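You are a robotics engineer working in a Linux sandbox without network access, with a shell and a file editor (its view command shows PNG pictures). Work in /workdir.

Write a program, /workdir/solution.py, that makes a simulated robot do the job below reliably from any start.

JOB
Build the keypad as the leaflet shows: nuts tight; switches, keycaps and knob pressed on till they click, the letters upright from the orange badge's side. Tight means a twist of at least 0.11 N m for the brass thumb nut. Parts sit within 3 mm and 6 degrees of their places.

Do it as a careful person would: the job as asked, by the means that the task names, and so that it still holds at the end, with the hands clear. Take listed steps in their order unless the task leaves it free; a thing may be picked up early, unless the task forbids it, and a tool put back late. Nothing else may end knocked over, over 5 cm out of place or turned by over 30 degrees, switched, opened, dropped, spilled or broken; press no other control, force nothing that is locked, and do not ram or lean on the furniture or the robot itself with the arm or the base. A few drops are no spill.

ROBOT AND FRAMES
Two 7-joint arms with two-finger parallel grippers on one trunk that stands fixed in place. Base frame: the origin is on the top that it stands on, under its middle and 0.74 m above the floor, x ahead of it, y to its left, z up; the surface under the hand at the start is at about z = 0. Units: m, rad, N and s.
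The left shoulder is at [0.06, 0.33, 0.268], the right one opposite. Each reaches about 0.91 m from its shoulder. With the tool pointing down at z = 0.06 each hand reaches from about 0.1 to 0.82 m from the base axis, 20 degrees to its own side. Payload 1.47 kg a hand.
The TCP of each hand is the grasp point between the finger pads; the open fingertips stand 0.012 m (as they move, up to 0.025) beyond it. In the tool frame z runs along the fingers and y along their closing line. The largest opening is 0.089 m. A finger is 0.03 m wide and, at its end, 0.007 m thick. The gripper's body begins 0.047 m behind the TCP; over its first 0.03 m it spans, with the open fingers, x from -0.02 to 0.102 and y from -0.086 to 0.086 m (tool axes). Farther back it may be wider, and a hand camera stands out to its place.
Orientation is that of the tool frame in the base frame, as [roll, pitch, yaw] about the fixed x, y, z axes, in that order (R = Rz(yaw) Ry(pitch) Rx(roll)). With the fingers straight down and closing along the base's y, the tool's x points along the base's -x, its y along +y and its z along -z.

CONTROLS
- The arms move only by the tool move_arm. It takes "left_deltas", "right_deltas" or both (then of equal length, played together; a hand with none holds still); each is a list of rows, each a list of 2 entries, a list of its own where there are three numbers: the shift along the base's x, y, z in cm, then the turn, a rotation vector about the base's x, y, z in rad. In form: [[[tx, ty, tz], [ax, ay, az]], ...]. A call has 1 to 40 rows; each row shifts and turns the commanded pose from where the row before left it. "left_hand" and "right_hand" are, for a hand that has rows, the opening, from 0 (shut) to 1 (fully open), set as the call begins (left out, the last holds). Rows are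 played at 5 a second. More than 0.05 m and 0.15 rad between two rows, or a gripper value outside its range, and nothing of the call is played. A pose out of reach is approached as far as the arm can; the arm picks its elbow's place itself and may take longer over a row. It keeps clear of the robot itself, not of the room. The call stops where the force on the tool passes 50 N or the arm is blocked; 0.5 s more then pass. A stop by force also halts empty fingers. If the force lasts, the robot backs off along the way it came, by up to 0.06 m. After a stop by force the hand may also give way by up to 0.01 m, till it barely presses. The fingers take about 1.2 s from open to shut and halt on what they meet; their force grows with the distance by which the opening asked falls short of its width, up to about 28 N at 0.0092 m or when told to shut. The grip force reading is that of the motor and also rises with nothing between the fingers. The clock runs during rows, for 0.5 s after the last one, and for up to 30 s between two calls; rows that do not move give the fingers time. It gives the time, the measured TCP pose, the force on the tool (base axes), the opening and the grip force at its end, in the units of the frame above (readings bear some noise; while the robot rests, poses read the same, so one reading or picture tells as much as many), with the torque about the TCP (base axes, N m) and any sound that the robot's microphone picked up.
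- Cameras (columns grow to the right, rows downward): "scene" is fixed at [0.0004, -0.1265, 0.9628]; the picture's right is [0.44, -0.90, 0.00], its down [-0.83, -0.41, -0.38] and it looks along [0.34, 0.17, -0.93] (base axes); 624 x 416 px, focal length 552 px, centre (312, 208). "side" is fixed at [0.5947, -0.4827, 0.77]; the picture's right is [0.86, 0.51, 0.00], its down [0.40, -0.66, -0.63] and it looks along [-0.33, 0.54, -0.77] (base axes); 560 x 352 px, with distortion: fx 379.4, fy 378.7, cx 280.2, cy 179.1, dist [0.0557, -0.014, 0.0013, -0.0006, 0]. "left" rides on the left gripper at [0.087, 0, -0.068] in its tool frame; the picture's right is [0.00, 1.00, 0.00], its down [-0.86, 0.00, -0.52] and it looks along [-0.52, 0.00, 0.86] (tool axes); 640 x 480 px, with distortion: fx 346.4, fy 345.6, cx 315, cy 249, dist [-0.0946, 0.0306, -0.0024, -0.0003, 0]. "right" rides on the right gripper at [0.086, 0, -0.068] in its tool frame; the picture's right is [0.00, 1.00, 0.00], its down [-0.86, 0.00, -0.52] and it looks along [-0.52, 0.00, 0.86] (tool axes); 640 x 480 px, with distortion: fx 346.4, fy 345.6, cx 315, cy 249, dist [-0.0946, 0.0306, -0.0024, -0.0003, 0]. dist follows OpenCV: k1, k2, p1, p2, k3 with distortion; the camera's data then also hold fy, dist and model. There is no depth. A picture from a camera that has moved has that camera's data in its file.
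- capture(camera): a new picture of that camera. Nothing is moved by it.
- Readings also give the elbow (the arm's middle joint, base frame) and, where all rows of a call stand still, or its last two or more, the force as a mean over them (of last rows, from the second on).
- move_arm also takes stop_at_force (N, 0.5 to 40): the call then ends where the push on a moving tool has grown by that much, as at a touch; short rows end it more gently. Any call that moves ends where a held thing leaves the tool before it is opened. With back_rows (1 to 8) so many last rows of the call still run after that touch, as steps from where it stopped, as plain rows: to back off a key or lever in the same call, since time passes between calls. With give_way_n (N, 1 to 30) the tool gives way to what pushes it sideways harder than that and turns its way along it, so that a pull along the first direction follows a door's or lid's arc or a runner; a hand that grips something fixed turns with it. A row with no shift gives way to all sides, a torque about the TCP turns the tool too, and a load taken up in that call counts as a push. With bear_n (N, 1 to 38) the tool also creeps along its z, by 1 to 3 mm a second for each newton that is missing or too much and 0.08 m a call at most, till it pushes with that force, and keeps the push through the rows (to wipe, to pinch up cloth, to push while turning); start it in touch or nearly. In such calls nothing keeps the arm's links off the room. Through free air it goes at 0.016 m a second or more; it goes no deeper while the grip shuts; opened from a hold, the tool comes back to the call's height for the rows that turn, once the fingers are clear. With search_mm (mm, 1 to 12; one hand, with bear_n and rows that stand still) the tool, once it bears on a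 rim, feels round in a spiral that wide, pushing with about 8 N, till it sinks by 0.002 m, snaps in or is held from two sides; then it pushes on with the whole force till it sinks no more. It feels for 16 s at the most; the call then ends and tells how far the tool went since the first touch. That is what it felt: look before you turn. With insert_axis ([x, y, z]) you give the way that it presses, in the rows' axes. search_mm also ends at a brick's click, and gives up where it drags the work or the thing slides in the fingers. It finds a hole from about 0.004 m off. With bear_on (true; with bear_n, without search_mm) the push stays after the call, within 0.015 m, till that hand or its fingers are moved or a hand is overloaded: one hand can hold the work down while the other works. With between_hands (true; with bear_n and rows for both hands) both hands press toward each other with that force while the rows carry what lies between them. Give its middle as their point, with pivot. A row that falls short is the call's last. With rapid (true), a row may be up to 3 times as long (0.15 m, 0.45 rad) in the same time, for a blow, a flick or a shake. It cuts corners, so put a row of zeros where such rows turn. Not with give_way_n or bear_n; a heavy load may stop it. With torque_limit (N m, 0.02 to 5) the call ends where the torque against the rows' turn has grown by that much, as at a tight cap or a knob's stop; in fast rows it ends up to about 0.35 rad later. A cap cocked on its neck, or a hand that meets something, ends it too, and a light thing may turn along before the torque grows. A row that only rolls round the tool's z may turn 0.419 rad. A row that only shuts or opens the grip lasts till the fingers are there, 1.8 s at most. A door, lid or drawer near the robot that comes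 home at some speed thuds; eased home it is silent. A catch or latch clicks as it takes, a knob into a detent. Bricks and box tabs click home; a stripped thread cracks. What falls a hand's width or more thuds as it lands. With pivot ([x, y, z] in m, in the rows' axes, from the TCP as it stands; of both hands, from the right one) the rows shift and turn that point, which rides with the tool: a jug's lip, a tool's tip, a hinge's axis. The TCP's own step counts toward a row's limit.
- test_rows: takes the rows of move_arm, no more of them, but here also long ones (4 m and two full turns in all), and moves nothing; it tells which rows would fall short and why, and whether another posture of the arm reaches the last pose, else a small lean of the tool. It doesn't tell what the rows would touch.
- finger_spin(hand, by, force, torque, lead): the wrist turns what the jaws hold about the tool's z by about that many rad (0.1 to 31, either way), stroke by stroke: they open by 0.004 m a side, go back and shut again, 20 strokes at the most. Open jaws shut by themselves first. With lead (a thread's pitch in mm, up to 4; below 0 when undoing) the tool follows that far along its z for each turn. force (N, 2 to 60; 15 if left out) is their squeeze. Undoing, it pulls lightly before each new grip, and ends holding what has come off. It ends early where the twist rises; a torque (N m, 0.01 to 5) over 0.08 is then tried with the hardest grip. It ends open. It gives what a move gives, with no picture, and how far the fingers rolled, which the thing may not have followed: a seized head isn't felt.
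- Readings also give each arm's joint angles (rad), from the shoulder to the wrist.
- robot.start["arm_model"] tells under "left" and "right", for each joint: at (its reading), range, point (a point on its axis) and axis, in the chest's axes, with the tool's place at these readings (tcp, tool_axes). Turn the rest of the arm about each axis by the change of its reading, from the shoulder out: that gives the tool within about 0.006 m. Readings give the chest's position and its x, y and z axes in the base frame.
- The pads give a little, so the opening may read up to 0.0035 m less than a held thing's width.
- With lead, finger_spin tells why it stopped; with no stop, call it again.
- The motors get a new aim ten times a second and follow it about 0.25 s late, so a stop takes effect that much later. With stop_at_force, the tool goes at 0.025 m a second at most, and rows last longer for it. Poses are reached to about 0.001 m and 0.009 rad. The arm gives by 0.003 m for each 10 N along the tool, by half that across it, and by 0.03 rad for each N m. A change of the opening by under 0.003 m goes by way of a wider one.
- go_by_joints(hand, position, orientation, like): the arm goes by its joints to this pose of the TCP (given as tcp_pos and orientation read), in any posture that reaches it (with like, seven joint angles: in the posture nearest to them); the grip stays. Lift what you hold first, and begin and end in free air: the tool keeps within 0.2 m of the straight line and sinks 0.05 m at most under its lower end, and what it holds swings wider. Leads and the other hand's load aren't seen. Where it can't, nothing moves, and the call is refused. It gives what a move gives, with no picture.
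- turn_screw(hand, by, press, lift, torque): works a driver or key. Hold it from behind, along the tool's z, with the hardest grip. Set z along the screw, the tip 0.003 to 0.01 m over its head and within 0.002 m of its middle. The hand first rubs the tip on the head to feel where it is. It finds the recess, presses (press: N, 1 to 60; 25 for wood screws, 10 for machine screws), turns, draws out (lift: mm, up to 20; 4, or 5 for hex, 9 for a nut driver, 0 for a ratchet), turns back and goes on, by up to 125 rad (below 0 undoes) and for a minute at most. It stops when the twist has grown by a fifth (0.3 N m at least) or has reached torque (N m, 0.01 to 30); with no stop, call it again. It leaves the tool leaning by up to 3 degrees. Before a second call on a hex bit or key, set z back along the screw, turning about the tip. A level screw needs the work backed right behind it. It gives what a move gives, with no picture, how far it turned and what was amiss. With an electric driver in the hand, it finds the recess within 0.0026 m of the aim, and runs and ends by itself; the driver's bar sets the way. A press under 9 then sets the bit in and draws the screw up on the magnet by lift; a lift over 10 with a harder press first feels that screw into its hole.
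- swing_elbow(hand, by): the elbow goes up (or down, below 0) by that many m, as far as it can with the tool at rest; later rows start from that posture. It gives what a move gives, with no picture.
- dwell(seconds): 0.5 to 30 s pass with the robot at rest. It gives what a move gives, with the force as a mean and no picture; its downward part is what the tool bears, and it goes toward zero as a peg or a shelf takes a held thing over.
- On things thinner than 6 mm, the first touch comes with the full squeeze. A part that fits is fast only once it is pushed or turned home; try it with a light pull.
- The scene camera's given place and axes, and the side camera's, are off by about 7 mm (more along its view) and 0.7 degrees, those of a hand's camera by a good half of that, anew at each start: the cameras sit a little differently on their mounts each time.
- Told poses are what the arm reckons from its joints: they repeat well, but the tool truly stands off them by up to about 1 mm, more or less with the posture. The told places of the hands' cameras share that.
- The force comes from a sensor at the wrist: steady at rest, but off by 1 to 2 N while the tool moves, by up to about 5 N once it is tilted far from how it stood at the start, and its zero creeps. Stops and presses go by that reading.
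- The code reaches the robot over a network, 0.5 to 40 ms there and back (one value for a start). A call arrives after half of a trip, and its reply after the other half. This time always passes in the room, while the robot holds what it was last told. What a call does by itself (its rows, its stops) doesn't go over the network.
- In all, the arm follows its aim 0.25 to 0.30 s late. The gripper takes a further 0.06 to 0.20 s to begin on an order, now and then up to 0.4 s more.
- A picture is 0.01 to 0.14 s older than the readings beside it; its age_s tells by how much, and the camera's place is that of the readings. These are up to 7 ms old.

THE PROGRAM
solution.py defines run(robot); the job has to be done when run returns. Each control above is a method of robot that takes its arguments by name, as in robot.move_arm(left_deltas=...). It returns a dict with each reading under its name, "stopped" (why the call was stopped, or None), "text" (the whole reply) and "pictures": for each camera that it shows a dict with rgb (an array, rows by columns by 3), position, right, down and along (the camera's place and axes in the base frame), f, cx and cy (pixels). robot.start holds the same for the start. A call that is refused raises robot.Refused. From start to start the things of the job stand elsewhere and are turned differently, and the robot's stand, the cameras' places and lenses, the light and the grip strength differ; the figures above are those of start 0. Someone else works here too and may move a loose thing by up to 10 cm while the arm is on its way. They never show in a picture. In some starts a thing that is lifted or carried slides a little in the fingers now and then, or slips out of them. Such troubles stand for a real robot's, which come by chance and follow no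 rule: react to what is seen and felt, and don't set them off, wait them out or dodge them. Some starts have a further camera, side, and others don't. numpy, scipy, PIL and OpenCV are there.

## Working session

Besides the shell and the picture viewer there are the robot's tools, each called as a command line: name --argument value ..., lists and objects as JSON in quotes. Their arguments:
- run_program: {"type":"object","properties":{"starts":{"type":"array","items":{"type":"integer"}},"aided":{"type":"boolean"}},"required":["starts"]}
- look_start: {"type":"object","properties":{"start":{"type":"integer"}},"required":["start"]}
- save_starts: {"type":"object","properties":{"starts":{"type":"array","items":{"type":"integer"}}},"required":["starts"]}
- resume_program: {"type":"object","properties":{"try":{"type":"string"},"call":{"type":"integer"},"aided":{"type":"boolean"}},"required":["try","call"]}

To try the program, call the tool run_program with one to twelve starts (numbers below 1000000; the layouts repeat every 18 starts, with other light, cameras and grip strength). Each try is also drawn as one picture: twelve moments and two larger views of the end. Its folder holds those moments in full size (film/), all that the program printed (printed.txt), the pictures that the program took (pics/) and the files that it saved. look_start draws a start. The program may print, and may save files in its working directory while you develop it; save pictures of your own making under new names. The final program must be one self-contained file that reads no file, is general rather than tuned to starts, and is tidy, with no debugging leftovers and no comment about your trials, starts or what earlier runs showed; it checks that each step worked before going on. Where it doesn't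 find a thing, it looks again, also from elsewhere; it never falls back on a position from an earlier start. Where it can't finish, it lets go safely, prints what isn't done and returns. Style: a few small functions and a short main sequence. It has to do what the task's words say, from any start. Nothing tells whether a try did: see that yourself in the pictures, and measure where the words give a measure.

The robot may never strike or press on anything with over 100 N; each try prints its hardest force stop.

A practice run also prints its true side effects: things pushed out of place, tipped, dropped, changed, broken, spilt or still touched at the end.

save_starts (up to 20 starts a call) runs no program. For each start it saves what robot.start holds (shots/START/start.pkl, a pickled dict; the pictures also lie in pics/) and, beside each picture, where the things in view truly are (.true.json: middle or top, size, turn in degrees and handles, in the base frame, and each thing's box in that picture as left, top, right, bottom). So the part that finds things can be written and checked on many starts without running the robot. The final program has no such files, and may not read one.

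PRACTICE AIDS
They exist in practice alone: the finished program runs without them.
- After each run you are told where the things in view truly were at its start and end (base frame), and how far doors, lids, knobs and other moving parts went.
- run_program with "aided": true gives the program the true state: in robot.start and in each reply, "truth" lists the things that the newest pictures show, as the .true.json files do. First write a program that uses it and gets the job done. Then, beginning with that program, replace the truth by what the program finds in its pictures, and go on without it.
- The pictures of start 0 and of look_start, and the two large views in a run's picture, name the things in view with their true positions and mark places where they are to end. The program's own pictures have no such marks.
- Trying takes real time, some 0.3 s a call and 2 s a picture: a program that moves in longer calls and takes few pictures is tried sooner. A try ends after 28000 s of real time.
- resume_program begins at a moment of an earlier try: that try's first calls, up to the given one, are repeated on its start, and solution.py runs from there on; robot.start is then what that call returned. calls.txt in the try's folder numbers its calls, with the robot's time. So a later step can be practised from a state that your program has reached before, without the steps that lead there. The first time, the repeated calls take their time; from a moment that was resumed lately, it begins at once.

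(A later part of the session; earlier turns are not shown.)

View /workdir/tmp/a.png

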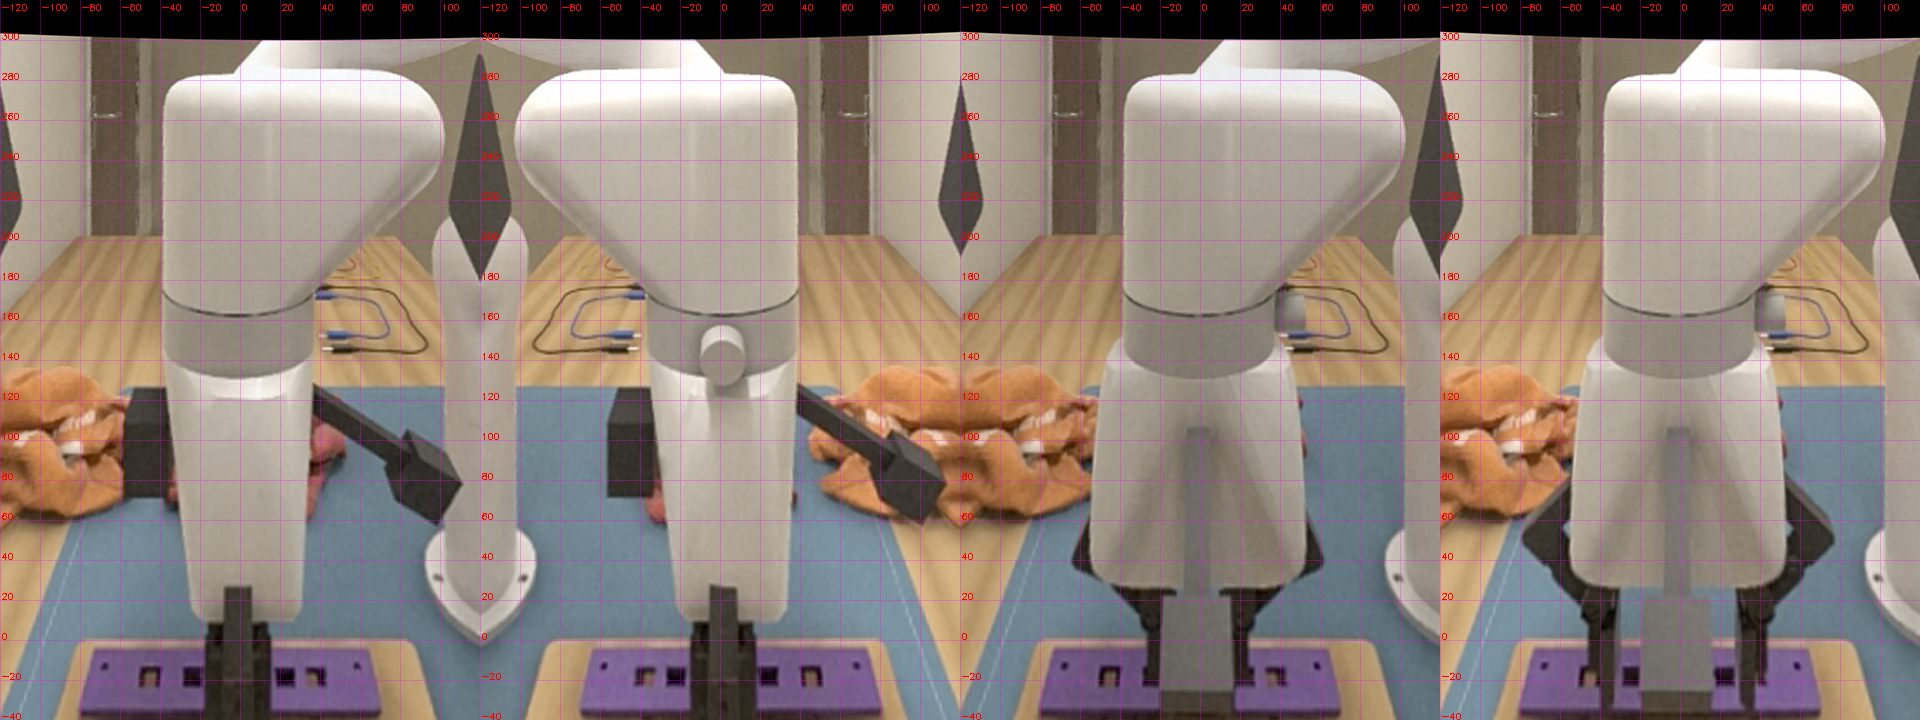

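```bash
cd /workdir; ls; ls dev runs tmp | head -120; wc -l dev/*.py
```

```text
dev
pics
runs
shots
solution.py
start0
tmp
dev:
ba.py
base0.py
cal1.py
cal2.py
cal3.py
cal4.py
cal5.py
e1.py
e10.py
e2.py
e3.py
e4.py
e5.py
e6.py
e7.py
e8.py
e9.py
fitdev.py
kin0.py
load.py
m0.py
m1.py
m2.py
o.sh
p1_geometry.py
p2_view.py
t.py

runs:
002_start0
003_start0
003_start16
004_start0
004_start17
005_start0
006_start0
006_start4
007_start4
008_start4
009_start4
010_start4
011_start4
012_start4
013_start4
014_start4
015_start4
016_start4
017_start12

tmp:
a.png
finger.pkl
mounts.pkl
scenes0.png
scenes1.png
scenes2.png
truth.py
   26 dev/ba.py
   40 dev/base0.py
   58 dev/cal1.py
   11 dev/cal2.py
   44 dev/cal3.py
   55 dev/cal4.py
   32 dev/cal5.py
   27 dev/e1.py
   19 dev/e10.py
   43 dev/e2.py
   16 dev/e3.py
   43 dev/e4.py
   20 dev/e5.py
   22 dev/e6.py
   12 dev/e7.py
   11 dev/e8.py
   22 dev/e9.py
   98 dev/fitdev.py
   22 dev/kin0.py
   36 dev/load.py
   71 dev/m0.py
   37 dev/m1.py
  106 dev/m2.py
  154 dev/p1_geometry.py
  139 dev/p2_view.py
   16 dev/t.py
 1180 total
```

```bash
cd /workdir; cat dev/p1_geometry.py dev/p2_view.py
```

```text
import cv2
import numpy as np
from scipy.spatial import ConvexHull
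from scipy.spatial.transform import Rotation

MM = 0.001
X, Y, Z = np.eye(3)


# ---------------------------------------------------------------- poses

def pose(at=(0, 0, 0), turn=(0, 0, 0)):
    """A 4x4 pose from a place and a rotation vector or matrix."""
    T = np.eye(4)
    turn = np.asarray(turn, float)
    T[:3, :3] = turn if turn.ndim == 2 else cv2.Rodrigues(turn)[0]
    T[:3, 3] = at
    return T


def inv(T):
    return pose(-T[:3, :3].T @ T[:3, 3], T[:3, :3].T)


def apply(T, points):
    return np.asarray(points, float) @ T[:3, :3].T + T[:3, 3]


def rotvec(R):
    return Rotation.from_matrix(R).as_rotvec()


def unit(v):
    return v / np.maximum(np.linalg.norm(v, axis=-1, keepdims=True), 1e-12)


def grid(*axes):
    return np.stack(np.meshgrid(*axes, indexing='ij'), -1).reshape(-1, len(axes))


# ---------------------------------------------------------------- shapes

def ring(z, w, d=None, corner=0.0, at=(0, 0)):
    """A rounded rectangle w by d at height z, all in mm; a circle if d is None."""
    if d is None:
        a = np.linspace(0, 2 * np.pi, 24, endpoint=False)
        xy = w / 2 * 1.004 * np.c_[np.cos(a), np.sin(a)]
    else:
        xy = np.array([(sx * (w / 2 - corner + corner * np.cos(a)), sy * (d / 2 - corner + corner * np.sin(a)))
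                       for sx in (-1, 1) for sy in (-1, 1) for a in np.linspace(0, np.pi / 2, 5)])
    return np.c_[xy + at, np.full(len(xy), z)] * MM


class Solid:
    """A convex body of one paint: the hull of some points."""

    def __init__(self, paint, *points):
        hull = ConvexHull(np.unique(np.vstack(points).round(7), axis=0))
        self.paint, self.corners = paint, hull.points[hull.vertices]
        self.faces, self.normals = hull.points[hull.simplices], hull.equations[:, :3]
        self.planes = np.unique(hull.equations.round(7), axis=0)
        f, k = np.nonzero(hull.neighbors > np.arange(len(hull.simplices))[:, None])
        sides = np.stack([self.normals[f], self.normals[hull.neighbors[f, k]]], 1)
        ends = np.stack([self.faces[f, (k + 1) % 3], self.faces[f, (k + 2) % 3]], 1)
        bend = (sides[:, 0] * sides[:, 1]).sum(1)
        self.sides, self.ends, self.sharp = sides[bend < 0.9999], ends[bend < 0.9999], bend[bend < 0.9999] < 0.8

    def edges(self, eye, step):
        """Points and directions along the outline and the creases that face the eye."""
        facing = np.einsum('ijk,ik->ij', self.sides, eye - self.ends[:, 0]) > 0
        ends = self.ends[(facing.sum(1) == 1) | (facing.all(1) & self.sharp)]
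        run = ends[:, 1] - ends[:, 0]
        length = np.linalg.norm(run, axis=1)
        total = np.cumsum(length)
        marks = np.arange(step / 2, total[-1], step) if len(ends) else np.zeros(0)
        i = np.searchsorted(total, marks)
        return ends[i, 1] - run[i] * ((total[i] - marks) / length[i])[:, None], unit(run[i])

    def hides(self, eye, points, margin=-0.02 * MM):
        """Which points lie behind or inside the body, grown by the margin."""
        n, c = self.planes[:, :3], self.planes[:, 3] - margin
        start = eye @ n.T + c
        rate = points @ n.T + c - start
        t = -start / np.where(np.abs(rate) < 1e-12, 1e-12, rate)
        return np.where(rate < 0, t, 0).max(-1) < np.minimum(np.where(rate >= 0, t, 1).min(-1), 1)


def prism(paint, z0, z1, *outline, **where):
    return Solid(paint, ring(z0, *outline, **where), ring(z1, *outline, **where))


def mark(paint, z, *outline, **where):
    """A hole or a print on a face at height z."""
    return prism(paint, z - 0.015, z + 0.015, *outline, **where)


# The parts, each with its origin in the middle of its underside. x runs along the row of keys
# (the reading direction) and y away from the badge.
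STUDS = [(-87, 7), (87, 7)]
KEYS = [(-58 + 21 * i, 0) for i in range(5)]
SHAFT = (55, 0)
CAPS = ['red', 'green', 'yellow', 'blue', 'white']


def strip(paint, thickness):
    return [prism(paint, 0, thickness, 196, 42, 3)] + [mark('hole', thickness, 5.5, at=at) for at in STUDS]


def keycap(paint):
    return [Solid(paint, ring(0, 18, 18, 1.3), ring(8.5, 17.5, 17.5, 1.6), ring(12, 15.2, 15.2, 1.7)),
            mark('hole', 0, 5.6, 5.6)]


SHAPES = {
    'base': [prism('metal', 0, 10.8, 199.6, 51.4, 4)]
            + [Solid('metal', ring(11, 4.8, at=at), ring(25.5, 4.8, at=at), ring(26.6, 3, at=at)) for at in STUDS],
    'foam': strip('foam', 3),
    'circuit board': strip('circuit', 1.6)
                     + [prism('metal', 1.6, 5.8, 12, 12, at=SHAFT), prism('metal', 5.8, 19, 6, at=SHAFT)],
    'plate': strip('purple', 5) + [mark('hole', 5, 14, 14, at=at) for at in KEYS] + [mark('hole', 5, 14.7, 14.7, at=SHAFT)],
    'nut': [prism('brass', 0, 3, 12.5), Solid('brass', ring(3, 17.7), ring(9.8, 17.7), ring(10.6, 16)),
            mark('hole', 10.6, 5.6), mark('hole', 0, 5.6)],
    'switch': [prism('black', 0, 4.5, 13.7, 13.7), prism('black', 4.5, 4.8, 14.7, 14.7),
               Solid('grey', ring(4.8, 14.7, 14.7, 1), ring(9.9, 13.8, 13.8, 1), ring(10.7, 12.4, 12.4, 1)),
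               prism('stem', 10.7, 11.2, 6.3, 6.3), prism('stem', 11.2, 15.8, 3.6, 3.6, 1.5)],
    'knob': [Solid('black', ring(0, 19.5), ring(14.3, 19.5), ring(15.8, 17.4)), mark('silver', 15.9, 16.2),
             mark('hole', 0, 6.5)],
    **{colour: keycap(colour) for colour in CAPS},
}


# The gripper. A finger's origin is in the middle of its pad's end, with y pointing outward.

def finger_plate(y0, y1, y1_behind, width, z0, z1, corner):
    pad = ring(y0, width, z0 - z1, corner, at=(0, (z0 + z1) / 2))[:, [0, 2, 1]]
    back = pad.copy()
    back[:, 1] = np.interp(pad[:, 2] / MM, [z1, z0], [y1_behind, y1]) * MM
    return Solid('finger', pad, back)


FINGER = [finger_plate(0, 2, 2, 28, -1, -37.1, 0.6), finger_plate(2, 6.7, 8.35, 32.6, 0, -38, 3),
          finger_plate(5, 13.85, 13.95, 16.9, -11.1, -45, 0.3),
          Solid('finger', *[ring(x, 11.9, at=(10.95, -45.4))[:, [2, 0, 1]] for x in (-13.8, 13.8)])]
LINKAGE = Solid('finger', np.array([(x, y, z) for x in (-15, 15) for y, z in
                                    ((3, -44), (18, -45), (42, -58), (42, -85), (-12, -85))]) * MM)


def tip_reach(width):
    """How far the fingertips stand beyond the TCP at this opening."""
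    return -31.9 * MM + np.sqrt((56.3 * MM) ** 2 - (width / 2 - 8.6 * MM) ** 2)


def finger_poses(width):
    return [pose(turn=a * Z) @ pose([0, width / 2, tip_reach(width)]) for a in (0, np.pi)]


# ---------------------------------------------------------------- pictures

def sample(image, uv, how=cv2.INTER_LINEAR):
    """The image's values at pixel places of any shape."""
    flat = np.asarray(uv, np.float32).reshape(-1, 2)
    block = np.resize(flat, (len(flat) // 512 + 1, 512, 2))
    values = cv2.remap(image, block, None, how, borderMode=cv2.BORDER_REPLICATE)
    return values.reshape(-1, *image.shape[2:])[:len(flat)].reshape(*np.shape(uv)[:-1], *image.shape[2:])


class View:
    """A hand camera's picture, with the pose of the tool that carried the camera."""

    def __init__(self, picture, tool, mount, width):
        self.rgb = picture['rgb'].astype(np.float32)
        self.focal = np.array([picture['f'], picture.get('fy', picture['f'])])
        self.centre = np.array([picture['cx'], picture['cy']])
        self.dist = np.array(picture.get('dist', np.zeros(5)))
        self.tool, self.camera, self.width = tool, tool @ mount, width
        self.eye = self.camera[:3, 3]
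        self.blockers = [(tool @ F, FINGER + [LINKAGE]) for F in finger_poses(width)]

    def project(self, points):
        q = (points - self.eye) @ self.camera[:3, :3]
        x, y = (np.clip(q[..., k] / np.maximum(q[..., 2], 1e-3), -1.6, 1.6) for k in (0, 1))
        k1, k2, p1, p2, k3 = self.dist
        r2 = x * x + y * y
        gain = 1 + r2 * (k1 + r2 * (k2 + r2 * k3))
        return np.stack([x * gain + 2 * p1 * x * y + p2 * (r2 + 2 * x * x),
                         y * gain + p1 * (r2 + 2 * y * y) + 2 * p2 * x * y], -1) * self.focal + self.centre

    def shows(self, uv, border=5):
        return ((uv > border) & (uv < np.array(self.rgb.shape[1::-1]) - 1 - border)).all(-1)

    def edge_points(self, shape, T, step, blockers):
        """The shape's visible edge points in its own frame, with their pixels and normals there."""
        eye, found = apply(inv(T), self.eye), []
        for solid in shape:
            points, along = solid.edges(eye, step)
            seen = np.ones(len(points), bool)
            for other in shape:
                if other is not solid:
                    seen &= ~other.hides(eye, points)
            found.append(np.c_[points, along][seen])
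        found = np.vstack(found)
        for B, solids in blockers:
            for solid in solids:
                found = found[~solid.hides(apply(inv(B), self.eye), apply(inv(B) @ T, found[:, :3]), 0.7 * MM)]
        uv = self.project(apply(T, found[:, :3]))
        run = unit(self.project(apply(T, found[:, :3] + 0.1 * MM * found[:, 3:])) - uv)
        seen = self.shows(uv)
        return found[seen, :3], uv[seen], np.c_[run[:, 1], -run[:, 0]][seen]

    def nearest_edges(self, uv, normal, radius):
        """The shift along each normal to the picture's edge there, and that edge's strength."""
        steps = np.arange(-radius - 1, radius + 1.1, 0.5)
        line = uv[:, None] + steps[:, None] * normal[:, None]
        across = np.c_[-normal[:, 1], normal[:, 0]][:, None]
        profile = sum(sample(self.rgb, line + k * across, cv2.INTER_CUBIC) for k in (-1, 0, 1)) / 3
        slope = np.linalg.norm(profile[:, 2:] - profile[:, :-2], axis=2)
        slope /= np.sqrt(profile[:, 1:-1].mean((1, 2)) / 80 + 0.1)[:, None]
        before, peak, after, steps = slope[:, :-2], slope[:, 1:-1], slope[:, 2:], steps[2:-2]
        merit = np.sqrt(peak) * (peak >= before) * (peak > after) * np.exp(-(steps / radius) ** 2)
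        best = np.arange(len(uv)), merit.argmax(1)
        bend = np.minimum(before[best] - 2 * peak[best] + after[best], -1e-6)
        shift = steps[best[1]] + np.clip(0.25 * (before[best] - after[best]) / bend, -0.5, 0.5)
        return shift, peak[best] * (merit[best] > 0)


def edge_equations(view, shape, T, radius, step, blockers, frame):
    """Rows that tie a small motion of the frame (on which the shape rides) to the picture's edges."""
    points, uv, normal = view.edge_points(shape, T, step, blockers)
    shift, strength = view.nearest_edges(uv, normal, radius)
    points = apply(inv(frame) @ T, points)
    rate = np.stack([((view.project(apply(frame, points + 1e-5 * e)) - uv) * normal).sum(1) / 1e-5 for e in (X, Y, Z)], 1)
    return np.c_[rate, np.cross(points, rate)], shift, np.clip(strength / 12, 0, 1) ** 2, uv, normal


def robust_step(J, shift, weight, radius, slack, moved):
    """The motion that best explains the shifts, held back by the slack around the first guess."""
    stiffness, step = 1 / np.square(slack), np.zeros(len(slack))
    for scale in (1.0, 0.6, 0.4, 0.3, 0.25, 0.25):
        w = weight / (1 + ((shift - J @ step) / (scale * radius)) ** 2) ** 2 / (0.5 * radius) ** 2
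        step = np.linalg.solve(J.T @ (J * w[:, None]) + np.diag(stiffness), J.T @ (w * shift) - stiffness * moved)
    return step


def fit_edges(views, shape, T, slack, radii=(5, 4, 3, 2, 2), step=1 * MM, blockers=()):
    """Refines a pose on the pictures' edges. Returns it and the share of its edges that were found."""
    moved, share = np.zeros(6), 0.0
    for radius in radii:
        rows = [edge_equations(v, shape, T, radius, step, v.blockers + list(blockers), T)[:3] for v in views]
        J, shift, weight = (np.concatenate(a) for a in zip(*rows))
        if len(shift) < 12:
            return T, 0.0
        change = robust_step(J, shift, weight, radius, slack, moved)
        T, moved = T @ pose(change[:3], change[3:]), moved + change
        share = np.mean(weight * (np.abs(shift - J @ change) < 0.9))
    return T, share


def fit_mount(shots, mount):
    """Finds where the camera truly sits on the hand from the outlines of the hand's own fingers.
    Shots are (picture, opening). Returns the mount and the median miss in pixels."""
    slack, moved = [4 * MM] * 3 + [0.005] * 3, np.zeros(6)
    for radius in (30, 24, 18, 12, 8, 5, 3, 2, 2, 2):
        rows = []
        for picture, width in shots:
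            view = View(picture, np.eye(4), mount, width)
            view.rgb = np.clip(view.rgb, 0, 255)
            for F in finger_poses(width):
                J, shift, weight, uv, normal = edge_equations(view, FINGER, F, radius, 1.5 * MM, [], mount)
                shift, weight = finger_outline(view, F, uv, normal, radius)
                rows.append((J, shift, weight))
        J, shift, weight = (np.concatenate(a) for a in zip(*rows))
        change = robust_step(-J, shift, weight, radius, slack, moved)
        mount, moved = mount @ pose(change[:3], change[3:]), moved + change
    return mount, np.median(np.abs(shift + J @ change)[weight > 0.5]), (weight > 0.5).sum()


def finger_outline(view, F, uv, normal, radius):
    """Like nearest_edges, but only for the finger's outline: steps from dark to bright."""
    mask = np.zeros(view.rgb.shape[:2], np.float32)
    for solid in FINGER:
        cv2.fillConvexPoly(mask, cv2.convexHull(view.project(apply(F, solid.corners)).round().astype(np.int32)), 1)
    outward = sample(mask, uv - 2.5 * normal) - sample(mask, uv + 2.5 * normal)
    steps = np.arange(-radius - 3, radius + 3.1, 0.5)
    sign = np.where(outward < 0, -1, 1)
    grey = sample(view.rgb, uv[:, None] + steps[:, None] * (sign[:, None] * normal)[:, None], cv2.INTER_CUBIC).mean(2)
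    inside, outside, rise = grey[:, :-12], grey[:, 12:], grey[:, 7:-5] - grey[:, 5:-7]
    merit = rise / (inside + 20) * (outside > 1.5 * inside + 8)
    best = np.clip(merit.argmax(1), 1, merit.shape[1] - 2)
    i = np.arange(len(uv))
    best = np.clip(best + np.stack([rise[i, best + k] for k in (-1, 0, 1)]).argmax(0) - 1, 1, merit.shape[1] - 2)
    before, peak, after = (rise[i, best + k] for k in (-1, 0, 1))
    shift = steps[6:-6][best] + np.clip(0.25 * (before - after) / np.minimum(before - 2 * peak + after, -1e-6), -0.5, 0.5)
    return sign * shift, (np.abs(outward) > 0.9) * (merit[i, best] > 0.1) * 1.0
```

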